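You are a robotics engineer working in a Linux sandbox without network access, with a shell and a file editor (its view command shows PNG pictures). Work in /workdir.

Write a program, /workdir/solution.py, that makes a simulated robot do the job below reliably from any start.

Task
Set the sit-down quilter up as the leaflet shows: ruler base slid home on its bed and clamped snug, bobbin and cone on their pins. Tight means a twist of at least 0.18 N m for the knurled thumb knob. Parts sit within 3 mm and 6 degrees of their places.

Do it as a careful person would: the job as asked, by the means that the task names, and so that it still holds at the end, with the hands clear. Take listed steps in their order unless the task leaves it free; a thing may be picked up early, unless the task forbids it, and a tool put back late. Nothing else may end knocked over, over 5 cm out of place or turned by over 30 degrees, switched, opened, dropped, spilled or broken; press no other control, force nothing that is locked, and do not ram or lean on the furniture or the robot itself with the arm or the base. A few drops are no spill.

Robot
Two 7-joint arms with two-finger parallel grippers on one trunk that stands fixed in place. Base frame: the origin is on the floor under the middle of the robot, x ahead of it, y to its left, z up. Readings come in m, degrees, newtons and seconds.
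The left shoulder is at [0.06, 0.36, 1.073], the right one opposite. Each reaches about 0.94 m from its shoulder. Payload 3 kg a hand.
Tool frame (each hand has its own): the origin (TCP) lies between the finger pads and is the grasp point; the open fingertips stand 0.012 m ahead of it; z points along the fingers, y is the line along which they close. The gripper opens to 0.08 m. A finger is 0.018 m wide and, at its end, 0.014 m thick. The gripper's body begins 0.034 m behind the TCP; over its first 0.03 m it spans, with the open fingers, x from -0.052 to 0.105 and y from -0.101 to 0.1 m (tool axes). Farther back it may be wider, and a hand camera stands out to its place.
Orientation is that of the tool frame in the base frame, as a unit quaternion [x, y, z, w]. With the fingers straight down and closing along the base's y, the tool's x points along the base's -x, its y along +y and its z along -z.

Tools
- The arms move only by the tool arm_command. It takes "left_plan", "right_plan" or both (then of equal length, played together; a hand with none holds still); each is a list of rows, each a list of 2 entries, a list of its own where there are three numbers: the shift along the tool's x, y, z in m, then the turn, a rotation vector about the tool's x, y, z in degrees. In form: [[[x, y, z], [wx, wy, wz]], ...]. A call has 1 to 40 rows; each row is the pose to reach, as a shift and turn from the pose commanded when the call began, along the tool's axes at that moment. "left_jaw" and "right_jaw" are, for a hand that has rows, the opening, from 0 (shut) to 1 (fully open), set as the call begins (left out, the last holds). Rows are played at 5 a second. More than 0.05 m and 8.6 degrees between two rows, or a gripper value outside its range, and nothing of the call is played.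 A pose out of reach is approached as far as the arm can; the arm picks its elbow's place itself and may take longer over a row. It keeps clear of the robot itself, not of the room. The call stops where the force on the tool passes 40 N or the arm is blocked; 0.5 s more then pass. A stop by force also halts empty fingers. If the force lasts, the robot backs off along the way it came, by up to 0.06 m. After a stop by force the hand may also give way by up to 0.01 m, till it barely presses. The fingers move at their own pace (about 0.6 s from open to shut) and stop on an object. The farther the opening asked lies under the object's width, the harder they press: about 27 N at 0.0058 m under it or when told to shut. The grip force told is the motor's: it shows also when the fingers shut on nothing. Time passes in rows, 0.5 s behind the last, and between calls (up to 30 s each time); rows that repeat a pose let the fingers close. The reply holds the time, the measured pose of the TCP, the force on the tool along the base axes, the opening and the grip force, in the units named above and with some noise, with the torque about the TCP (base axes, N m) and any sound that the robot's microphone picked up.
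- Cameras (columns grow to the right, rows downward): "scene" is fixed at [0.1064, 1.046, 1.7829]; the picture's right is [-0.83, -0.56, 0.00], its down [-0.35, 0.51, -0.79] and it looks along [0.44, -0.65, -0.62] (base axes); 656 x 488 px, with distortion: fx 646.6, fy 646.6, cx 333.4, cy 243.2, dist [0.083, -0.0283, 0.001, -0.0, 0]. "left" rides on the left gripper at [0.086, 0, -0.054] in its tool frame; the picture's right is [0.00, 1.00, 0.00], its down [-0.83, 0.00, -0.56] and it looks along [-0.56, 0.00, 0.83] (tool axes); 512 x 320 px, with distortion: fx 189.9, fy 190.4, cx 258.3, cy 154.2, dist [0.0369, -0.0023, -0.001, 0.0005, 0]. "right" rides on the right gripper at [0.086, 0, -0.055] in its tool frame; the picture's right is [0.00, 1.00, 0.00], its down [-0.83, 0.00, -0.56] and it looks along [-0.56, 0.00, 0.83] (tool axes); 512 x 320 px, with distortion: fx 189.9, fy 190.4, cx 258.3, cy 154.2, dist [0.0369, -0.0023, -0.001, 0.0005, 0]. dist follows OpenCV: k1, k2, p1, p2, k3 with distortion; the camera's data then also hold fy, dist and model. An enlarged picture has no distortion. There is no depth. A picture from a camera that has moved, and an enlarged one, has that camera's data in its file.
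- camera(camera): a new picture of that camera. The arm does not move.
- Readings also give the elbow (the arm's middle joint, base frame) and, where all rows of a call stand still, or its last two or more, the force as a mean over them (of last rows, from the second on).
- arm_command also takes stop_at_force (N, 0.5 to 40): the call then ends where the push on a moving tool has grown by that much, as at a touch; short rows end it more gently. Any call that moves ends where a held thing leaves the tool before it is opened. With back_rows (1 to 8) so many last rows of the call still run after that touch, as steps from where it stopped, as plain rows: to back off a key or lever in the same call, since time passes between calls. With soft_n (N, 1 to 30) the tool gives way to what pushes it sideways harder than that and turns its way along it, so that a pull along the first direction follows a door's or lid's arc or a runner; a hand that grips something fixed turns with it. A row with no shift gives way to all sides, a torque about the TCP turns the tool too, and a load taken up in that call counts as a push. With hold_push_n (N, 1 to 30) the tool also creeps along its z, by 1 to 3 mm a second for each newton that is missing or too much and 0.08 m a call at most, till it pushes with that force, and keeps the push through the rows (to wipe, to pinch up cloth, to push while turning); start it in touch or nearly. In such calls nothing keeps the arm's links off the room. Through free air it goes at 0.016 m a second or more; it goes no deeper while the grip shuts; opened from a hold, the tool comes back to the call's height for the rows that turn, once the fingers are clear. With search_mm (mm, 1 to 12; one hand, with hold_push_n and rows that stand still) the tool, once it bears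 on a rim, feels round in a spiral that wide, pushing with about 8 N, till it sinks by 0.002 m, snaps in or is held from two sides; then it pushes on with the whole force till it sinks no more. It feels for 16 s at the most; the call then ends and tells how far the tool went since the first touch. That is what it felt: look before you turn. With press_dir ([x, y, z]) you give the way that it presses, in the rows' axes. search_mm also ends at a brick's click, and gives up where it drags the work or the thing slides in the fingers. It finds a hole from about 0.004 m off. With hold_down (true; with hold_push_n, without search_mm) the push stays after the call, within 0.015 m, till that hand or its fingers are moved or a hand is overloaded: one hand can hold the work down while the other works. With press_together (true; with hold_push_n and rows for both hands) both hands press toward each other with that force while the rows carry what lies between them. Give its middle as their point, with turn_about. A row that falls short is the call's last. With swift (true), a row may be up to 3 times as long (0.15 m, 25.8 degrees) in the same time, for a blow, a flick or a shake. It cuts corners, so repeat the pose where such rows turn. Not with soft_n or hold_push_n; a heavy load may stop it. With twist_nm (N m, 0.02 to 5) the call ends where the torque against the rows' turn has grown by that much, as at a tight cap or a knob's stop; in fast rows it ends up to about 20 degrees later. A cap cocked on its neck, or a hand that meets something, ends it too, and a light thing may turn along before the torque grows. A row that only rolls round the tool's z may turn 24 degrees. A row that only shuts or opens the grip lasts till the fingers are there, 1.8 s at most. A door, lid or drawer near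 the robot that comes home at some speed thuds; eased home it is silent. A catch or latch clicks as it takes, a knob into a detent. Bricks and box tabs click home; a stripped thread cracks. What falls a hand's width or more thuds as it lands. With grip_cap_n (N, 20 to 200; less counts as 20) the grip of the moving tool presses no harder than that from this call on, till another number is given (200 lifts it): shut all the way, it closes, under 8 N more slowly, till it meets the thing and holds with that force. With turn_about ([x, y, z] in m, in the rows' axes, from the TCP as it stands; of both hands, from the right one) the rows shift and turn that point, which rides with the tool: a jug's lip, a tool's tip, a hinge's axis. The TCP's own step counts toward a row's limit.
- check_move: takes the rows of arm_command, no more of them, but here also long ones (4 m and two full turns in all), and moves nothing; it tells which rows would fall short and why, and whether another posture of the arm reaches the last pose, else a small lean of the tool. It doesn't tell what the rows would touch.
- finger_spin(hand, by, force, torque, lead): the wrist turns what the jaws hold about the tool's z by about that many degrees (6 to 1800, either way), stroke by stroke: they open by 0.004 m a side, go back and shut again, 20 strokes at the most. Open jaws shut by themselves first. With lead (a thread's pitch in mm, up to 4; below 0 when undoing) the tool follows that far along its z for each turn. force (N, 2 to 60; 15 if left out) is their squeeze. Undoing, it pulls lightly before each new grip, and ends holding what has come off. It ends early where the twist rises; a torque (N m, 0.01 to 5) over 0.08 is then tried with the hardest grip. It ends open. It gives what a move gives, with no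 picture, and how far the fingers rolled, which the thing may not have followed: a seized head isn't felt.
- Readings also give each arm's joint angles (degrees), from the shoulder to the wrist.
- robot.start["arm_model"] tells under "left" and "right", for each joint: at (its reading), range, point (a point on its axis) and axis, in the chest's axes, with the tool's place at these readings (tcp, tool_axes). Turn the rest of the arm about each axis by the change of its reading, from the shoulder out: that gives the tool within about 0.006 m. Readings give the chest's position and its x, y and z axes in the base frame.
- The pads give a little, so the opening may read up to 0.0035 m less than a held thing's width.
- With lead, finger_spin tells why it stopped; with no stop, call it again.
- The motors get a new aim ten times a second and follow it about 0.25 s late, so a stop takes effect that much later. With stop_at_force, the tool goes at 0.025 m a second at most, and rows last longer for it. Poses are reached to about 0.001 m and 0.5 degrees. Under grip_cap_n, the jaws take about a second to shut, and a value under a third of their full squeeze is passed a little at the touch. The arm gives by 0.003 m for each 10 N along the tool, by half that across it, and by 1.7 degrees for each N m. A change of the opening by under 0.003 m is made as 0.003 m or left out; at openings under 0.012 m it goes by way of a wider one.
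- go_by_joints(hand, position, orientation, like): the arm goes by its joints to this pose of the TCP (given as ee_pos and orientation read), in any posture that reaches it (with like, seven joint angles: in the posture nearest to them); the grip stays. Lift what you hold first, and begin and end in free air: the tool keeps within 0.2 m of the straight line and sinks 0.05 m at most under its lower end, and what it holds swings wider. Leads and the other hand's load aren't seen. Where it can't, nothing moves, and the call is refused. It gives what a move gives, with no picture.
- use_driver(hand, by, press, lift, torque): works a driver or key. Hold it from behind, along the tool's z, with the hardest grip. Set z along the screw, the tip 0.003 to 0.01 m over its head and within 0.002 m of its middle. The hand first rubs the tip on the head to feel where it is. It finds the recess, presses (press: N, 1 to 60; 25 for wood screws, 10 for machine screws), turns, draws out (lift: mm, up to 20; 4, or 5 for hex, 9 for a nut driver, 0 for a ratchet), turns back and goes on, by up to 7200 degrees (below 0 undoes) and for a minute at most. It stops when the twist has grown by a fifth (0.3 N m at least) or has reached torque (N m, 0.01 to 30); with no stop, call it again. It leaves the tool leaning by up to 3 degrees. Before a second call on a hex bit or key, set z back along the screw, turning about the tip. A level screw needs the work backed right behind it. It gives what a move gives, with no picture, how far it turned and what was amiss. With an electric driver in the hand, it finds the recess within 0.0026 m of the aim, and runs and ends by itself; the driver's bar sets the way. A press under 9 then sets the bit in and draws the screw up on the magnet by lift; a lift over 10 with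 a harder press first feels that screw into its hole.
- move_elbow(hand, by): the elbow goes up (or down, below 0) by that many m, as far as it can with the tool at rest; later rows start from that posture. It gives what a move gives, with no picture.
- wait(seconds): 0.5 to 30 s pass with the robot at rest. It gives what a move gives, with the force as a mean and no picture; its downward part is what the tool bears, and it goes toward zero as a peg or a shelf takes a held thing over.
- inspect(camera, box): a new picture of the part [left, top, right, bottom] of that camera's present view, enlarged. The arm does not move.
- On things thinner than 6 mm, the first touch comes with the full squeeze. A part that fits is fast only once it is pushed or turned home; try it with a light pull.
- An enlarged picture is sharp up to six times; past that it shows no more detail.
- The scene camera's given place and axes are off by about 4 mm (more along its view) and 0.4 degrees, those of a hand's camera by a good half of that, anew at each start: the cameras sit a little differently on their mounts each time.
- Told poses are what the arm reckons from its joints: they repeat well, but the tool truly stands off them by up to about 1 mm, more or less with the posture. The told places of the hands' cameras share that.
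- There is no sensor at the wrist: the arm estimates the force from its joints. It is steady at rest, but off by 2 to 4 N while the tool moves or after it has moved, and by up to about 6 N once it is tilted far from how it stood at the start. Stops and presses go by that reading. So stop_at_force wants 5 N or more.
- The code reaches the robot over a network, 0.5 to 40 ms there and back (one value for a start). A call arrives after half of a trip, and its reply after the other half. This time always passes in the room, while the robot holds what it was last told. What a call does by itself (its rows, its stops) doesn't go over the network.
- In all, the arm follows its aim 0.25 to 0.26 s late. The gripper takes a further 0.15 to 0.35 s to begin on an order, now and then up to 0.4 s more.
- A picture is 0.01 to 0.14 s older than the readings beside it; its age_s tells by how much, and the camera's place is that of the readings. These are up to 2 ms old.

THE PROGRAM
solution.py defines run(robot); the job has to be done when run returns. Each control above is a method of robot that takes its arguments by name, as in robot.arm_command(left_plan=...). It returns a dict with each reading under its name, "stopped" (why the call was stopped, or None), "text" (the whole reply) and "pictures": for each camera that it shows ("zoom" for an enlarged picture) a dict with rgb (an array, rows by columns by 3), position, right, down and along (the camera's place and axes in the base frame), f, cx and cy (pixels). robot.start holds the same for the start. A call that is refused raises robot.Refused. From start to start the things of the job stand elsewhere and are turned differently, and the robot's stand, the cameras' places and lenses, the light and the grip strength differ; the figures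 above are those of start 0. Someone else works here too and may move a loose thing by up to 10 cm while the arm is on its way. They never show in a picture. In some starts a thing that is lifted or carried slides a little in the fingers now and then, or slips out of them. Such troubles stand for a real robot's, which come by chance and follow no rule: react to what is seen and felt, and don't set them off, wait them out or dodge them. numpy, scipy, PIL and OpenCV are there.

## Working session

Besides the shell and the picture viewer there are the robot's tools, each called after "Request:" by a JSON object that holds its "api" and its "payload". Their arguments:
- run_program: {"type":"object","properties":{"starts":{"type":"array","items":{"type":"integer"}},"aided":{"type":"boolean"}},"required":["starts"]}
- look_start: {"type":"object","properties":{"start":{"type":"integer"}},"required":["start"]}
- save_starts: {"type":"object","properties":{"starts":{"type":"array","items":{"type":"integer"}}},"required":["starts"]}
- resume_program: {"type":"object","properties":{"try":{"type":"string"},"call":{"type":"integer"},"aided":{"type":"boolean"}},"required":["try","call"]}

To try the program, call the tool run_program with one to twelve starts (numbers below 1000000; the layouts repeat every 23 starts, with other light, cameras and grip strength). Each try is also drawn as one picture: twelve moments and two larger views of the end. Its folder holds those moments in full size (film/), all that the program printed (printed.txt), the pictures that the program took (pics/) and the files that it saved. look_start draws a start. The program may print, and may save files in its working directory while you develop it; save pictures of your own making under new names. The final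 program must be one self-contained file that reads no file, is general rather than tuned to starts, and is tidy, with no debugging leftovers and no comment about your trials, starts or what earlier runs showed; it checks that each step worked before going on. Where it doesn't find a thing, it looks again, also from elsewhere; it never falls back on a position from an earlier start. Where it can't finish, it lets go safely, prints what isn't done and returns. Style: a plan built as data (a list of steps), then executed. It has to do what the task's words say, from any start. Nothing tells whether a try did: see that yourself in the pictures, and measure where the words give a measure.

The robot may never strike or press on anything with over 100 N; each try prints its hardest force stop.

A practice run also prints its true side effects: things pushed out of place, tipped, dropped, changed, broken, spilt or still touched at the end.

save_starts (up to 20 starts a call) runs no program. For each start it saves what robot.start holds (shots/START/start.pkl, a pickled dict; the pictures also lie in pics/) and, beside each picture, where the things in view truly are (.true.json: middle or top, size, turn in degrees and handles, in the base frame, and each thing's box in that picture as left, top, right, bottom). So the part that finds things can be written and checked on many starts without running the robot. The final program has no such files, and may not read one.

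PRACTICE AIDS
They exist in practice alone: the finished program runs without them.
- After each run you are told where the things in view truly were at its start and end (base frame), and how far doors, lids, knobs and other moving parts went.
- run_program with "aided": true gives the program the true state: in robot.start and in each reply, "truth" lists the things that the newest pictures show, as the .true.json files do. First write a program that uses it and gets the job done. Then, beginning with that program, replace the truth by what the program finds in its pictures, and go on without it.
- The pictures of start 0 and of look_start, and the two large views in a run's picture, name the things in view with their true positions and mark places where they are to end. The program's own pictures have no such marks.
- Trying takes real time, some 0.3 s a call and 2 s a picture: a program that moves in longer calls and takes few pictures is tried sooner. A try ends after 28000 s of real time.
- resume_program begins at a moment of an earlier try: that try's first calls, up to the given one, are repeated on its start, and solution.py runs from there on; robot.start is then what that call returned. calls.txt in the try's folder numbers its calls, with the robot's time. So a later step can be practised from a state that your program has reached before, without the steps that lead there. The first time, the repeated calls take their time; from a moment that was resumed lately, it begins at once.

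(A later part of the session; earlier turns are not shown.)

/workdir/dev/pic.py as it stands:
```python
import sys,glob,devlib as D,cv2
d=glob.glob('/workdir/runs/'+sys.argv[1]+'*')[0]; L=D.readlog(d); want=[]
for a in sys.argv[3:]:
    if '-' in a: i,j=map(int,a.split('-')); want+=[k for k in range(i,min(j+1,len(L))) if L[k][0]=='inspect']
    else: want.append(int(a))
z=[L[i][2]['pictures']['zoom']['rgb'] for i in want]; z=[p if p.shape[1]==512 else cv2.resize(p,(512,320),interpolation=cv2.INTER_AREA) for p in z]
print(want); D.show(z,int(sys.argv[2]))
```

View /workdir/pics/a.png

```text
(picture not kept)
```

```bash
cd /workdir/dev && cat c_vis.py
```

```text
# ---------------------------------------------------------------- shapes

class Block:
    """A box, or with corner = its half width a cylinder: for clearances and lines of sight."""

    def __init__(self, low, high, corner=0.0, pose=np.eye(4)):
        low, high = np.minimum(low, high), np.maximum(low, high)
        self.pose, self.half, self.corner = pose @ shift(*(low + high) / 2), (high - low) / 2, corner
        self.inverse, up = inv(self.pose), np.abs(self.pose[2, :3])
        extent = up @ (self.half - (corner, corner, 0)) + corner * norm(up[:2])
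        self.bottom, self.top = self.pose[2, 3] - extent, self.pose[2, 3] + extent
        self.bounds = self.pose[:3, 3] + np.outer((-1, 1), np.abs(self.pose[:3, :3]) @ self.half)

    def at(self, pose):
        return Block(-self.half, self.half, self.corner, pose @ self.pose)

    def distance(self, points):
        def outside(a, b):
            return np.sqrt(np.maximum(a, 0) ** 2 + np.maximum(b, 0) ** 2) + np.minimum(np.maximum(a, b), 0)

        x, y, z = np.abs(self.inverse[:3, :3] @ points.reshape(-1, 3).T + self.inverse[:3, 3:]) - self.half[:, None]
        return outside(outside(x + self.corner, y + self.corner) - self.corner, z).reshape(points.shape[:-1])

    def points(self):
        """Points that stand in for the block when it is moved past others."""
        counts = (self.half / 0.02).astype(int) + 2 + np.array([1, 1, 0]) * (self.corner > 0)
        points = np.array(list(itertools.product(*map(np.linspace, -self.half, self.half, counts))))
        if self.corner:
            points[:, :2] /= np.maximum(norm(points[:, :2], axis=1, keepdims=True) / self.corner, 1)
        return apply(self.pose, points)

    def hides(self, eye, points):
        start = apply(self.inverse, eye)
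        way = apply(self.inverse, points) - start + 1e-12
        a, b = (-self.half - start) / way, (self.half - start) / way
        enter, leave = np.minimum(a, b).max(-1), np.maximum(a, b).min(-1)
        return (np.minimum(leave, 1) - np.maximum(enter, 0)) * norm(way, axis=-1) > 0.0002


def post(radius, bottom, top, pose=np.eye(4)):
    return Block((-radius, -radius, bottom), (radius, radius, top), radius, pose)


def prism(corners, bottom, top):
    """A solid between two rings of points; the corners go counter-clockwise."""
    return np.array([[(x, y, z) for x, y in corners] for z in (bottom, top)])


def round_solid(radius, bottom, top, top_radius=None, at=(0, 0)):
    angles = np.linspace(0, 2 * np.pi, 48, endpoint=False)
    ring = np.c_[np.cos(angles), np.sin(angles)]
    return np.array([np.c_[ring * r + at, np.full(48, z)]
                     for r, z in ((radius, bottom), (top_radius or radius, top))])


def rounded(corners, radii):
    """The outline with its right-angled corners rounded off."""
    corners, outline = np.array(corners, float), []
    for i, radius in enumerate(np.broadcast_to(radii, len(corners))):
        back, on = unit(corners[i - 1] - corners[i]), unit(corners[(i + 1) % len(corners)] - corners[i])
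        angles = np.linspace(0, np.pi / 2, 7 if radius else 1)
        outline += [corners[i] + radius * (back * (1 - np.sin(a)) + on * (1 - np.cos(a))) for a in angles]
    return outline


def rectangle(x0, y0, x1, y1):
    return [(x0, y0), (x1, y0), (x1, y1), (x0, y1)]


# ---------------------------------------------------------------- pictures

class View:
    """An undistorted picture with the pose of its camera."""

    def __init__(self, picture, pose, hiders=()):
        self.rgb = np.asarray(picture["rgb"], np.float32)
        self.f, self.centre = picture["f"], vec(picture["cx"], picture["cy"])
        self.pose, self.eye, self.hiders = pose, pose[:3, 3], list(hiders)
        self.size = vec(*self.rgb.shape[1::-1])
        self.cache = {}

    def depth(self, points):
        return (points - self.eye) @ self.pose[:3, 2]

    def project(self, points):
        local = (points - self.eye) @ self.pose[:3, :3]
        return self.f * local[..., :2] / np.maximum(local[..., 2:], 1e-3) + self.centre

    def rays(self, pixels):
        flat = (np.asarray(pixels, float) - self.centre) / self.f
        return np.concatenate([flat, np.ones(flat.shape[:-1] + (1,))], -1) @ self.pose[:3, :3].T

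    def at_height(self, pixels, z):
        rays = self.rays(pixels)
        return self.eye + rays * (z - self.eye[2]) / np.minimum(rays[..., 2:], -1e-3)

    def shows(self, points, hiders=(), border=3):
        pixels = self.project(points)
        seen = np.all((pixels > border) & (pixels < self.size - 1 - border), -1)
        for block in self.hiders + list(hiders):
            seen &= ~block.hides(self.eye, points)
        return seen

    def layer(self, tint, blur):
        """The picture, or one tint of it, smoothed."""
        key = tint, round(max(blur, 0.7), 1)
        if key not in self.cache:
            smooth = cv2.GaussianBlur(self.rgb, (0, 0), key[1])
            self.cache[key] = smooth if tint is None else tint(*np.moveaxis(smooth + 6, -1, 0))
        return self.cache[key]

    def sample(self, tint, blur, pixels):
        pixels = np.asarray(pixels, np.float32)
        return cv2.remap(self.layer(tint, blur), pixels[..., 0], pixels[..., 1], cv2.INTER_LINEAR,
                         borderMode=cv2.BORDER_REPLICATE)


def dark(r, g, b):
    return -0.3 * np.log(r + g + b)


def bright(r, g, b):
    return -dark(r, g, b)


def busy(r, g, b):
    return 4 * np.hypot(*np.gradient(dark(r, g, b)))


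def cream(r, g, b):
    return 4 * (1.6 * g - 0.6 * r - b) / (r + g + b) + 0.5 * bright(r, g, b)


def blue(r, g, b):
    return (b - r) / (r + g + b)


def unblue(r, g, b):
    return dark(r, g, b) - blue(r, g, b)


def yellow(r, g, b):
    return (3 * g - r - 2 * b) / (r + g + b) / 2


def brassy(r, g, b):
    return (r - b) / (r + g + b)


def brass(r, g, b):
    """Brassy, or white with glare."""
    return brassy(r, g, b) + np.clip((g - min(240, 1.1 * np.percentile(g, 75))) / 100, 0, 0.2)


def purple(r, g, b):
    return (r + b - 2 * g) / (r + g + b)


class Outline:
    """The silhouette of some solids. The tint is stronger within it; None is any contrast."""

    def __init__(self, solids, tint, hiders=(), keep=None):
        self.solids, self.tint, self.hiders, self.keep = solids, tint, hiders, keep

    def edges(self, pose, view, spacing):
        """Points of the outline (the thing's frame) and its outward normals in the picture."""
        eye = apply(inv(pose), view.eye)
        mask = np.zeros(view.rgb.shape[:2], np.uint8)
        starts, ends = [], []
        for low, high in self.solids:
            low_next, high_next = np.roll(low, -1, 0), np.roll(high, -1, 0)
            up = np.cross(low, low_next).sum(0)
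            side = np.sum(np.cross(low_next - low, high - low) * (eye - low), 1) > 0
            for a, b, contour in ((low, low_next, side != (up @ (eye - low[0]) < 0)),
                                  (high, high_next, side != (up @ (eye - high[0]) > 0)),
                                  (low, high, side != np.roll(side, 1))):
                starts.append(a[contour])
                ends.append(b[contour])
            for face in [low, high, *np.stack([low, low_next, high_next, high], 1)]:
                corners = np.clip(view.project(apply(pose, face)), -4000, 4000)
                cv2.fillPoly(mask, [np.round(corners * 8).astype(np.int32)], 1, shift=3)
        points, normals = sample_lines(np.vstack(starts), np.vstack(ends), pose, view, spacing)
        pixels = view.project(apply(pose, points))
        ahead, behind = (ndimage.map_coordinates(mask, (pixels + way * normals).T[::-1], order=0).astype(int)
                         for way in (2, -2))
        keep = (ahead != behind) & (self.keep(points) if self.keep else True)
        return points[keep], (normals * (behind - ahead)[:, None])[keep]


class Faces:
    """A plate's two faces; the outline is that of the one that is turned to the camera."""

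    def __init__(self, lower, upper):
        self.lower, self.upper, self.tint, self.hiders = lower, upper, lower.tint, lower.hiders

    def edges(self, pose, view, spacing):
        return (self.upper if apply(inv(pose), view.eye)[2] > 0 else self.lower).edges(pose, view, spacing)


class Lines:
    """Straight edges, each as its two ends and a direction that leads away from the tint."""

    def __init__(self, lines, tint, hiders=()):
        self.lines, self.tint, self.hiders = np.array(lines, float), tint, hiders

    def edges(self, pose, view, spacing):
        found = []
        for start, end, outward in self.lines:
            points, normals = sample_lines(start[None], end[None], pose, view, spacing)
            away = view.project(apply(pose, points + 1e-4 * outward)) - view.project(apply(pose, points))
            found.append((points, normals * np.sign(np.sum(away * normals, 1))[:, None]))
        return tuple(np.vstack(part) for part in zip(*found))


def sample_lines(starts, ends, pose, view, spacing):
    way = view.project(apply(pose, ends)) - view.project(apply(pose, starts)) + 1e-9
    total = np.r_[0, np.cumsum(np.minimum(norm(way, axis=1), 1500))]
    along = np.interp(np.arange(spacing / 2, total[-1], spacing), total, np.arange(len(total)))
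    line = along.astype(int)
    points = starts[line] + (ends - starts)[line] * (along - line)[:, None]
    return points, unit(way[line])[:, ::-1] * (1, -1)


def visible_edges(feature, pose, view, spacing, hiders):
    points, normals = feature.edges(pose, view, spacing)
    seen = view.shows(apply(pose, points), [block.at(pose) for block in feature.hiders] + list(hiders))
    return points[seen], normals[seen]


def find_edges(view, tint, pixels, normals, reach):
    """For each point, how far along its normal an edge lies (pixels), and how clear it is (0 to 1)."""
    step = max(reach / 8, 0.5)
    offsets = np.arange(-round(reach / step) - 2, round(reach / step) + 3) * step
    across = normals[:, None, ::-1] * (1, -1) * max(1.5, step)
    line = pixels[:, None] + offsets[:, None] * normals[:, None]
    colour = sum(view.sample(None, step, line + k * across) for k in (-1, 0, 1)) / 3
    contrast = norm(colour[:, 2:] - colour[:, :-2], axis=-1) / (colour[:, 1:-1].mean(-1) + 40) / 4
    slope = contrast
    if tint is not None:
        strength = sum(view.sample(tint, step, line + k * across) for k in (-1, 0, 1)) / 3
        slope = np.maximum(strength[:, :-2] - strength[:, 2:], 0)
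    peak = (slope[:, 1:-1] >= slope[:, :-2]) & (slope[:, 1:-1] >= slope[:, 2:])
    best = np.argmax(peak * slope[:, 1:-1] * np.exp(-0.7 * (offsets[2:-2] / reach) ** 2), 1) + 1
    rows = np.arange(len(pixels))
    clear = np.clip(peak[rows, best - 1] * slope[rows, best] / (0.02 * min(step, 1)), 0, 1)
    if step <= 0.5:
        near = np.clip(best[:, None] + np.arange(-2, 3), 1, slope.shape[1] - 2)
        best, slope = near[rows, np.argmax(contrast[rows[:, None], near], 1)], contrast
    before, at, after = (slope[rows, best + k] for k in (-1, 0, 1))
    fraction = np.clip(0.5 * (after - before) / np.maximum(2 * at - before - after, 1e-9), -0.5, 0.5)
    return offsets[best + 1] + fraction * step, clear


def fit(features, pose, views, freedom, reach=0.004, hiders=(), about=None):
    """Refines a pose on the edges in the views.

    freedom is how far it may be off: three lengths and three angles, along and about the axes of a frame
    (upright at the pose if none is given). Returns the pose and the share of its outline that is borne out.
    """
    prior = 1 / np.maximum(np.r_[freedom[:3], np.radians(freedom[3:])], 1e-7) ** 2
    first = carrier = shift(*pose[:3, 3]) if about is None else about
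    seat, share = inv(first) @ pose, 0.0
    for scale in (1, 1, 0.6, 0.35, 0.2, 0, 0):
        slopes, errors, weights, widths = [], [], [], []
        for view, feature in itertools.product(views, features):
            points, normals = visible_edges(feature, pose, view, 4, hiders)
            if not len(points):
                continue
            world = apply(pose, points)
            width = max(2.5, scale * reach * view.f / np.median(view.depth(world)))
            pixels = view.project(world)
            error, clear = find_edges(view, feature.tint, pixels, normals, width)
            local = np.c_[normals, -np.sum(normals * (pixels - view.centre), 1) / view.f]
            pull = (local * view.f / view.depth(world)[:, None]) @ view.pose[:3, :3].T @ carrier[:3, :3]
            slopes.append(np.c_[pull, np.cross(apply(seat, points), pull)])
            errors.append(error)
            weights.append(clear)
            widths.append(np.full(len(error), width))
        if sum(map(len, errors)) < 12:
            return first @ seat, 0.0
        slopes, errors, weights, widths = map(np.concatenate, (slopes, errors, weights, widths))
        off = np.r_[apply(inv(first), carrier[:3, 3]), np.radians(rotation_to(first, carrier))]
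        change = np.zeros(6)
        for tolerance in (1.0, 0.5, 0.3, 0.25):
            weight = weights / (1 + ((errors - slopes @ change) / (tolerance * widths)) ** 2) ** 2 / widths ** 2
            change = np.linalg.solve(slopes.T * weight @ slopes + np.diag(prior),
                                     slopes.T @ (weight * errors) - prior * off)
        carrier = carrier @ shift(*change[:3]) @ turn(change[3:], np.degrees(1))
        pose = carrier @ seat
        share = np.mean(weights * (np.abs(errors - slopes @ change) < 1.3))
    return pose, share


def level(length, height=0.0, yaw=0.0, lean=0.0):
    """The freedom of a thing that stands on something."""
    return vec(length, length, height, lean, lean, yaw)


def scan(features, views, rests, offsets, width, hiders=()):
    """The best of the rest poses shifted by any of the offsets, as (score, pose)."""
    best = 0.0, rests[0]
    for rest in rests:
        total, count = np.zeros(len(offsets)), 0
        for view, feature in itertools.product(views, features):
            span = width * view.f / norm(rests[0][:3, 3] - view.eye)
            points, normals = feature.edges(rest, view, 1.5 * span)
            world = apply(rest, points)
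            seen = np.ones(len(points), bool)
            for block in [block.at(rest) for block in feature.hiders] + list(hiders):
                seen &= ~block.hides(view.eye, world)
            if not seen.any():
                continue
            pixels = view.project(world[seen] + offsets[:, None])
            inner, outer = (view.sample(feature.tint, span / 2, pixels + way * normals[seen])
                            for way in (-span, span))
            step = norm(inner - outer, axis=-1) / 600 if feature.tint is None else inner - outer
            inside = np.all((pixels > 0) & (pixels < view.size), -1)
            total, count = total + (np.tanh(step / 0.06) * inside).sum(1), count + seen.sum()
        if count and total.max() / count > best[0]:
            best = total.max() / count, moved(rest, offsets[total.argmax()])
    return best


def pinpoint(features, pose, views, hiders):
    """Like fit, for a small and shiny thing that may be some millimetres off in any direction."""
    starts = [scan(features, views, [pose], grid((-0.007, 0.007, 0.0006), (-0.008, 0.008, 0.0006), (z, z + 0.001, 0.0005)),
                   0.0005, hiders)[1] for z in np.arange(-0.0058, 0.005, 0.0015)]
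    fits = [fit(features, start, views, level(0.001, 0.001, 0.2), 0.001, [block.at(start @ inv(pose)) for block in hiders])
            for start in starts]
    return max(fits, key=lambda found: found[1])


def grid(*ranges):
    """All combinations of (first, last, step) along x, y and z."""
    return np.array(list(itertools.product(*(np.arange(a, b + 1e-9, step) for a, b, step in ranges))))


def camera_pose(picture):
    return frame(Rotation.from_matrix(np.c_[picture["right"], picture["down"], picture["along"]]).as_matrix(),
                 picture["position"])
```

```bash
cd /workdir/dev && cat j_clamp.py; grep -nE "^\[(36[5-9]|37[0-9]|38[0-2])\]|hold knob|sight" ../runs/062_start19/trace.txt | tail -22 | cut -c1-230
```

```text
# ---------------------------------------------------------------- the clamp

class Fitting:
    """How a part goes on to the stud.

    entry is its pose as it meets the stud's tip, in the base's axes. It is offered at one of the heights
    (mm over the stud's axis) after the other, pushed on to the given depth, and is well on from the depth
    called enough. Where it catches, it is eased so many times, raised by rise and twisted either way.
    """

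    def __init__(self, entry, grips, heights, depth, enough, easings, rise, twist):
        self.entry, self.grips, self.heights, self.depth, self.enough = entry, grips, heights, depth, enough
        self.easings, self.rise, self.twist = easings, rise, twist


THREAD_START, THREAD_END, THREAD_PITCH = 0.018, 0.0254, 0.00125
FITTINGS = {
    JAW: Fitting(aimed((-JAW_THICK, 0.002, 0.025), -X, -Y),
                 [from_above(0.052, 0.002 - JAW_THICK, tilt, (0, y), -90, 10 * abs(y + 0.01) + tilt / 150)
                  for tilt in (-10, -20, -28) for y in (-0.01, 0, -0.02)],
                 heights=(0.4, 1.8, -1, 3, -2.2), depth=0.039, enough=0.032, easings=2, rise=0.0007, twist=0),
    WASHER: Fitting(aimed((0, 0, 0), -X, Z),
                    [from_above(0.0218, 0.0008, tilt, cost=tilt / 150) for tilt in (-10, -20, -28)],
                    heights=(-1, -2, 0, -3, 1), depth=0.0135, enough=0.011, easings=0, rise=0, twist=8),
    KNOB: Fitting(aimed((-KNOB_LENGTH, 0, 0), X, -Z),
                  [Grip(shift(0.004) @ across(0.028, 0.01, tilt, 0).pose, 0.028, cost)
                   for tilt, cost in ((133, 0), (125, 0.1))],
                  heights=(1.2, 0, 2.6, -0.8, -1.9), depth=THREAD_START, enough=0.015, easings=2, rise=0.0007, twist=18)}
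JAW_DEPTH = 0.041
KNOB_ON_STUD = [Outline(KNOB.features[0].solids, None, keep=lambda points: points[:, 2] < KNOB_LENGTH - 0.008),
                Outline([WASHER.features[0].solids[0] + KNOB_LENGTH * Z], yellow, KNOB.blocks)]
SQUARING_GRIP = from_above(0.058, 0.0045 - JAW_THICK, -24, (0, 0.014), -90)
# Once the pads slip on the tight knob, at least this much of their twist (N m) lasts after a stroke has ended.
LASTING_TWIST, FELT_STROKES = 0.11, 6
WRIST_GIVE = 1.7  # degrees for each N m


def stroke(knob, grip, first, last, depth, gain=0.0):
    """Tool poses that turn the knob from one angle to another at a depth on the stud, going deeper by gain."""
    return [knob @ shift(z=depth + k * gain - THREAD_END) @ turn(Z, first + k * (last - first)) @ grip.pose
            for k in np.linspace(0, 1, int(abs(last - first) / 7) + 2)]


class ClampFitter(BaseFitter):
    """Puts jaw, washer and knob on the ruler base's stud and tightens the knob."""

    knob_depth = THREAD_START

    def on_stud(self, part, base, depth):
        return base @ shift(*STUD) @ shift(depth) @ FITTINGS[part].entry

    def stud_goal(self, part):
        fitting, base = FITTINGS[part], self.on_bed(HOME)
        return Goal(self.on_stud(part, base, fitting.depth - 0.004), -(fitting.depth + 0.014) * base[:3, 0],
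                    (BASE.name, "machine"), fitting.twist)

    def sight_rods(self, hand):
        return self.sight(hand, ROD_ENDS, self.poses[BASE], [STUD, GUIDE], BASE.name)

    def push_on(self, hand, pose, base):
        """Pushes the held part on to the stud; where it misses, looks again and tries a little higher and lower."""
        part, start = hand.part, hand.aim
        spin = frame((inv(self.stud_goal(part).pose) @ pose)[:3, :3])
        for height in FITTINGS[part].heights:
            def tool(depth, rise=0.0, twist=0.0):
                seat = self.on_stud(part, moved(base, (height / 1000 + rise) * Z), depth) @ turn(Z, twist) @ spin
                return seat @ inv(hand.seat)

            depth = self.feel_along(hand, tool, FITTINGS[part])
            if depth >= FITTINGS[part].enough:
                hand.go(tool(depth - 0.0005, -0.0008))
                self.release(hand, self.on_stud(part, self.poses[BASE], depth))
                return self.confirm(hand, part, self.on_stud(part, base, depth))
            hand.go(tool(-0.008), start, step=0.003)
            base = self.sight_rods(hand)
            self.check_hold(hand)
        raise Trouble(f"the {part.name} does not go on to the stud")

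    def feel_along(self, hand, tool, fitting):
        """Advances step by step, easing the part where it catches; tells how deep it went freely.

        The loose base tips under a light push, so a catch shows only as a small, steady force.
        """
        def push_at(depth):
            stopped = hand.slide(tool(depth, rise), step=0.001, stop_at_force=8)
            if not hand.holding:
                raise Trouble(f"the {hand.part.name} has left the fingers")
            return np.inf if stopped else -hand.read("mean force") @ self.machine[:3, 0]

        hand.go(tool(-0.008), step=0.008)
        hand.settle(tool(-0.008))
        rise, catches, free_depth = 0.0, 0, 0.0
        unloaded = min(np.median([push_at(depth) for depth in (-0.005, -0.003, -0.001)]), 5)
        for depth in np.linspace(0.0015, fitting.depth, int(fitting.depth / 0.0022) + 2):
            push = push_at(depth) - unloaded
            print("   feel", round(depth * 1000, 1), round(push, 1), np.round(hand.read("mean force"), 1))  # dev
            if push < 3.5:
                free_depth = depth
            elif depth >= fitting.enough + 0.002 or catches == fitting.easings + int(depth / 0.009):
                return free_depth
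            else:
                rise, catches = fitting.rise, catches + 1
                hand.slide(*[tool(depth, rise, k * fitting.twist) for k in (-1, 1, 0)], degrees=5)
        return free_depth

    def reach_for_knob(self):
        """Brings up the hand that turns the knob farthest in one stroke.

        Gives the hand, its grip, that twist, and the pose in which it sees the knob end up.
        """
        base = self.poses[BASE]
        knob = self.on_stud(KNOB, base, THREAD_END)
        hands = sorted(self.hands, key=lambda hand: norm(hand.pose[:3, 3] - knob[:3, 3]))
        for hand, twist, grip in itertools.product(hands, (25, 18, 10), FITTINGS[KNOB].grips):
            goal = Goal(knob, -0.008 * base[:3, 0], (BASE.name,), twist)
            paths = sorted(self.put_paths(KNOB, grip, [goal]), key=lambda option: apart(hand.pose, option[1][1])[1])
            for _, path in paths:
                if hand.posture_for(path[-1:] + path)[0] > 0.15:
                    self.stand_by(hand.other)
                    hand.travel(path[-1:] + path, grip.opening)
                    expected = self.on_stud(KNOB, base, self.knob_depth)
                    seen = self.sight(hand, KNOB_ON_STUD, expected, [-0.002 * Z, (-0.016, 0, 0.03)],
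                                      KNOB.name, WASHER.name, BASE.name)
                    miss = seen[:3, 3] - expected[:3, 3] - 0.0003 * base[:3, 1]
                    return hand, grip, twist, moved(path[1] @ inv(grip.pose), miss)
        raise Trouble("no hand can turn the knob")

    def turn_knob(self, hand, grip, twist, knob, idle=False):
        """Makes one stroke and goes back; gives the twist against it, as the wrist's torque and its give show it."""
        opening, axis = grip.width + 0.008, knob[:3, 2]
        forth = stroke(knob, grip, -twist, twist, self.knob_depth, 0.0006)
        hand.aim = moved(hand.aim, 0.3 * (hand.pose[:3, 3] - hand.aim[:3, 3]))
        hand.send(forth[:1] * 5 + forth, opening if idle else 0)
        give = hand.pose[:3, :3] @ rotation_to(hand.pose, forth[-1]) @ axis
        felt = (give / WRIST_GIVE - hand.read("wrist_torque") @ axis) / 2
        gripped = abs(hand.gap - grip.width) < 0.004
        print("   stroke", int(idle), round(self.knob_depth * 1000, 1), round(felt, 2), round(give, 2), hand.read("force"), hand.read("grasp_force"))  # dev
        if gripped:
            self.knob_depth = min(self.knob_depth + THREAD_PITCH * twist / 180, THREAD_END)
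        hand.send([hand.aim] * 5 + stroke(knob, grip, twist, -twist, self.knob_depth), opening)
        if not (gripped or idle):
            raise Trouble("the knob is not between the fingers")
        return felt

    def tighten(self):
        """Screws the knob down, then goes on until it holds against the hardest grip."""
        hand, grip, twist, knob = hold = self.reach_for_knob()
        start, felt = hand.aim, []
        hand.go(*stroke(knob, grip, 0, -twist, self.knob_depth), step=0.008, stop_at_force=15)
        while self.knob_depth < THREAD_END:
            self.turn_knob(*hold)
        idle = np.mean([self.turn_knob(*hold, idle=True) for _ in range(FELT_STROKES)])
        tight = False
        while not tight and len(felt) < 3 * FELT_STROKES:
            felt.append(self.turn_knob(*hold) - idle)
            tight = len(felt) >= FELT_STROKES and np.mean(felt[-FELT_STROKES:]) > LASTING_TWIST
        print("  TWIST", np.round(felt, 2), round(np.mean(felt[-FELT_STROKES:]), 2), round(idle, 2))  # dev
        hand.go(knob @ grip.pose, start, step=0.012)
        if not tight:
            raise Trouble("the knob does not come tight")
        self.confirm(hand, KNOB, knob)
        for part, depth in ((JAW, JAW_DEPTH), (WASHER, THREAD_END + WASHER_THICK), (KNOB, THREAD_END)):
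            self.note(part, self.on_stud(part, self.poses[BASE], depth))

    def jaw_lean(self):
        """Looks at the clamp from the front and tells by how many degrees the jaw leans."""
        upright = self.on_stud(JAW, self.poses[BASE], JAW_DEPTH)
        point = JAW.centre(upright)
        eyes = [point + self.machine[:3, :3] @ (-0.17, y, z) for z in (0.02, 0.05, 0.08) for y in (0, 0.05, -0.05)]
        hiders = [block.at(self.poses[part]) for part in (BASE, KNOB) for block in part.blocks[:2]]
        for hand in sorted(self.hands, key=lambda hand: norm(hand.pose[:3, 3] - point)):
            self.stand_by(hand.other)
            if self.face(hand, point, eyes):
                view, seen = hand.look(point, 0.055), upright
                for _ in range(2):
                    seen, share = fit(JAW.features, seen, [view], level(0.004, 0.003, 3, 8), 0.005, hiders)
                print("  jaw", round(share, 2), (seen[:3, 3] - upright[:3, 3]) * 1000, rotation_to(upright, seen))  # dev
                if share > 0.5:
                    return rotation_to(upright, seen)[2]
        raise Trouble("the clamp jaw is not seen on its rods")

    def roll_jaw(self, lean):
        """Takes the leaning jaw by its edges and rolls it upright about the stud."""
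        upright, hole = self.on_stud(JAW, self.poses[BASE], JAW_DEPTH), shift(*JAW_HOLES[0][:2])
        leaning, rolled = (upright @ hole @ turn(Z, angle) @ inv(hole) for angle in (lean, -0.15 * lean))
        at, end = leaning @ SQUARING_GRIP.pose, rolled @ SQUARING_GRIP.pose
        path = [at @ shift(z=-0.05), at, end]
        hand = max(self.hands, key=lambda hand: hand.posture_for(path)[0] - norm(hand.pose[:3, 3] - at[:3, 3]))
        self.stand_by(hand.other)
        hand.travel(path, SQUARING_GRIP.opening)
        seen = self.sight(hand, JAW.features, leaning, [(-0.026, 0, 0.001), (0.026, 0, 0.001)], JAW.name)
        miss = seen[:3, 3] - leaning[:3, 3]
        if not hand.slide(moved(at, miss), step=0.008, stop_at_force=8):
            hand.fingers(0)
            hand.slide(moved(end, miss), degrees=1, rest=4)
            hand.fingers(SQUARING_GRIP.opening)
        hand.go(hand.aim @ shift(z=-0.05), step=0.012)

    def square_jaw(self):
        """Where the turning knob has rolled the jaw on its rods, sets it straight and makes sure of the knob again."""
        lean = self.jaw_lean()
        for tolerance in (2.5, 3.5):
            if abs(lean) > tolerance:
                self.roll_jaw(lean)
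                self.tighten()
                lean = self.jaw_lean()
        if abs(lean) > 6:
            raise Trouble("the clamp jaw leans")
372:  sight 2 0.82 [0.3 1.2 1. ] [ 0.   -0.    0.04]
443:  sight 2 0.75 [ 2.  -0.3  0.3] [-0.    0.    0.03]
452:  hold knob 0.53 [0.1 0.1 0.1] [-0. -0.  0.] 0.82 [0.6 0.2 0.5] [-0.1  4.3  0.1]
459:  hold knob 0.47 [-0.  -0.1 -0. ] [ 0. -0. -0.] 0.77 [-0.4 -0.3 -0.2] [ 0.3  1.  -0.2]
465:[365] arm l5 t508 [0.7166,0.0686,0.8198] F[-2.11,0.31,0.72] M[-0.13,-0.34,0.01] g0.0267/37.2 q[-27,69,63,101,-117,51,-91] {'stop_at_force': 8} 
467:[366] arm l4 t509 [0.7181,0.0686,0.8199] F[-1.94,-0.47,0.64] M[-0.06,-0.3,0.08] g0.0267/37.1 q[-27,69,63,101,-117,51,-91] {'stop_at_force': 8} 
469:[367] arm l4 t511 [0.7198,0.0684,0.82] F[-2.66,-1.23,0.19] M[0.01,-0.41,0.1] g0.0267/37.1 q[-27,70,62,100,-117,51,-91] {'stop_at_force': 8} 
471:[368] arm l4 t512 [0.7218,0.0684,0.8201] F[-2.11,0.05,1.28] M[-0.12,-0.24,0.08] g0.0267/37.4 q[-27,70,62,100,-116,51,-91] {'stop_at_force': 8} 
473:[369] arm l4 t513 [0.7237,0.0682,0.8198] F[-2.16,1.0,1.8] M[-0.2,-0.22,0.05] g0.0267/37.0 q[-27,70,62,100,-116,51,-92] {'stop_at_force': 8} 
475:[370] arm l4 t514 [0.7252,0.0683,0.8199] F[-1.89,0.47,1.28] M[-0.16,-0.26,0.09] g0.0267/37.0 q[-26,70,62,99,-116,51,-92] {'stop_at_force': 8} 
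477:[371] arm l4 t516 [0.7271,0.0683,0.82] F[-3.63,1.58,1.69] M[-0.16,-0.4,0.07] g0.0267/36.5 q[-26,70,62,99,-116,50,-92] {'stop_at_force': 8} 
479:[372] arm l4 t517 [0.7294,0.0684,0.8202] F[-1.48,-0.32,0.49] M[-0.13,-0.12,0.18] g0.0267/37.2 q[-26,70,62,98,-116,50,-92] {'stop_at_force': 8} 
481:[373] arm l4 t518 [0.7303,0.0683,0.818] F[-6.61,0.13,-3.12] M[-0.16,-0.28,0.2] g0.0267/37.1 q[-26,70,62,98,-116,50,-92] {'stop_at_force': 8} 
483:[374] arm l18 t523 [0.7306,0.0683,0.82] F[-6.62,-0.15,-2.71] M[0.15,-0.27,0.05] g0.0267/36.8 q[-26,70,63,98,-116,51,-93]  
484:[375] arm l4 t524 [0.7315,0.0683,0.8194] F[-8.96,0.49,-2.84] M[0.19,-0.26,0.15] g0.0267/37.2 q[-26,71,62,98,-116,51,-93] {'stop_at_force': 8} 
486:[376] arm l16 t527 [0.6943,0.0705,0.8171] F[-0.77,-0.48,-0.33] M[0.2,0.05,0.08] g0.0/27.3 q[-28,67,62,107,-126,52,-81]  STOP stopped in row 16 (left hand): the held thing left the tool; the commanded pose is now the measured o
489:[377] arm l6 t530 [0.6942,0.0702,0.8172] F[0.54,-0.75,-0.16] M[0.19,0.07,0.06] g0.0389/0.0 q[-28,67,62,107,-126,52,-81] {'left_jaw': 0.484} 
490:[378] arm l7 t532 [0.6669,0.0704,0.8459] F[-0.85,-0.99,-0.63] M[0.04,0.0,0.06] g0.0389/0.0 q[-31,62,64,114,-123,54,-79] {'stop_at_force': 15} 
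491:[379] go_ l0 t534 [0.6754,0.061,0.8602] F[-0.7,-0.9,-1.4] M[0.05,-0.12,0.08] g0.0389/0.1 q[-30,64,68,110,-113,59,-42]  
492:[380] go_ l0 t535 [0.6759,0.0478,0.8739] F[-0.1,-1.1,-0.9] M[0.16,-0.02,0.0] g0.0389/0.1 q[-26,60,66,105,-99,60,-3]  
493:[381] go_ l0 t537 [0.6696,0.0293,0.8889] F[-0.5,-1.2,-0.8] M[0.11,0.0,0.06] g0.0389/0.1 q[-23,60,68,101,-87,63,35]  
494:[382] go_ l0 t538 [0.6554,0.0066,0.9074] F[0.5,1.0,-1.6] M[0.01,0.13,-0.09] g0.0389/0.1 q[-21,62,72,97,-77,68,73]  
```

```bash
cd /workdir/dev && sed -n 443,490p ../runs/062_start19/trace.txt | grep -E "feel|sight|hold|close|plan" | cut -c1-150; for r in ../runs/06[12]_*; do echo $r $(awk '/^STEP put the knob/{f=1} /^STEP tighten/{f=0} f&&/feel/{printf "%s:%s ", $2,$3}' $r/trace.txt | cut -c1-200); done; python3 pic.py 062_start19 3 335-400
```

```text
  sight 2 0.75 [ 2.  -0.3  0.3] [-0.    0.    0.03]
  close knob 0.54 0.6 [-0.0002  0.001   0.    ]
  close knob 0.77 0.66 [-0.001  -0.0004  0.0015]
  hold knob 0.53 [0.1 0.1 0.1] [-0. -0.  0.] 0.82 [0.6 0.2 0.5] [-0.1  4.3  0.1]
  hold knob 0.47 [-0.  -0.1 -0. ] [ 0. -0. -0.] 0.77 [-0.4 -0.3 -0.2] [ 0.3  1.  -0.2]
   feel 1.5 0.2 [-2.1  0.3  0.7]
   feel 3.3 0.0 [-1.9 -0.5  0.6]
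   feel 5.2 0.7 [-2.7 -1.2  0.2]
   feel 7.0 0.2 [-2.1  0.   1.3]
   feel 8.8 0.3 [-2.2  1.   1.8]
   feel 10.7 -0.0 [-1.9  0.5  1.3]
   feel 12.5 1.7 [-3.6  1.6  1.7]
   feel 14.3 -0.4 [-1.5 -0.3  0.5]
   feel 16.2 4.7 [-6.6  0.1 -3.1]
   feel 18.0 7.1 [-9.   0.5 -2.8]
../runs/061_start12
../runs/061_start13 1.5:4.2 3.3:-2.1 5.2:-1.3 7.0:-1.0 8.8:-1.9 10.7:-0.9 12.5:-0.3 14.3:-0.1 16.2:-0.6 18.0:1.9
../runs/061_start14 1.5:2.4 3.3:3.6 5.2:2.5 7.0:4.1 8.8:9.0 1.5:-0.4 3.3:-0.1 5.2:-0.6 7.0:0.2 8.8:0.7 10.7:-0.2 12.5:0.1 14.3:-0.2 16.2:-0.1 18.0:-0.6
../runs/061_start15 1.5:0.5 3.3:0.9 5.2:1.6 7.0:0.9 8.8:0.5 10.7:0.5 12.5:0.2 14.3:0.6 16.2:0.7 18.0:1.2
../runs/061_start16 1.5:1.0 3.3:-0.2 5.2:0.3 7.0:1.5 8.8:1.8 10.7:2.4 12.5:2.8 14.3:1.0 16.2:0.6 18.0:-0.1
../runs/061_start17
../runs/062_start18 1.5:0.3 3.3:0.2 5.2:-0.8 7.0:-0.8 8.8:0.6 10.7:0.9 12.5:1.3 14.3:-0.1 16.2:0.3 18.0:2.6
../runs/062_start19 1.5:0.2 3.3:0.0 5.2:0.7 7.0:0.2 8.8:0.3 10.7:-0.0 12.5:1.7 14.3:-0.4 16.2:4.7 18.0:7.1
../runs/062_start20 1.5:-0.4 3.3:0.3 5.2:0.5 7.0:0.6 8.8:0.2 10.7:0.9 12.5:0.9 14.3:0.9 16.2:-0.1 18.0:1.2
../runs/062_start21 1.5:3.3 3.3:4.3 5.2:4.4 7.0:5.2 1.5:4.7 3.3:0.0 5.2:0.6 7.0:1.4 8.8:-1.0 10.7:0.3 12.5:-0.4 14.3:-1.1 16.2:-0.1 18.0:1.2
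../runs/062_start22 1.5:2.6 3.3:-0.2 5.2:1.3 7.0:0.7 8.8:0.9 10.7:0.9 12.5:0.9 14.3:0.6 16.2:1.0 18.0:1.6
../runs/062_start35 1.5:0.9 3.3:0.5 5.2:0.8 7.0:0.0 8.8:0.5 10.7:0.3 12.5:1.0 14.3:1.5 16.2:0.8 18.0:0.3
../runs/062_start40
[339, 342, 346, 348, 352, 359, 384, 385, 386, 387, 388, 389, 390, 391, 400]
```

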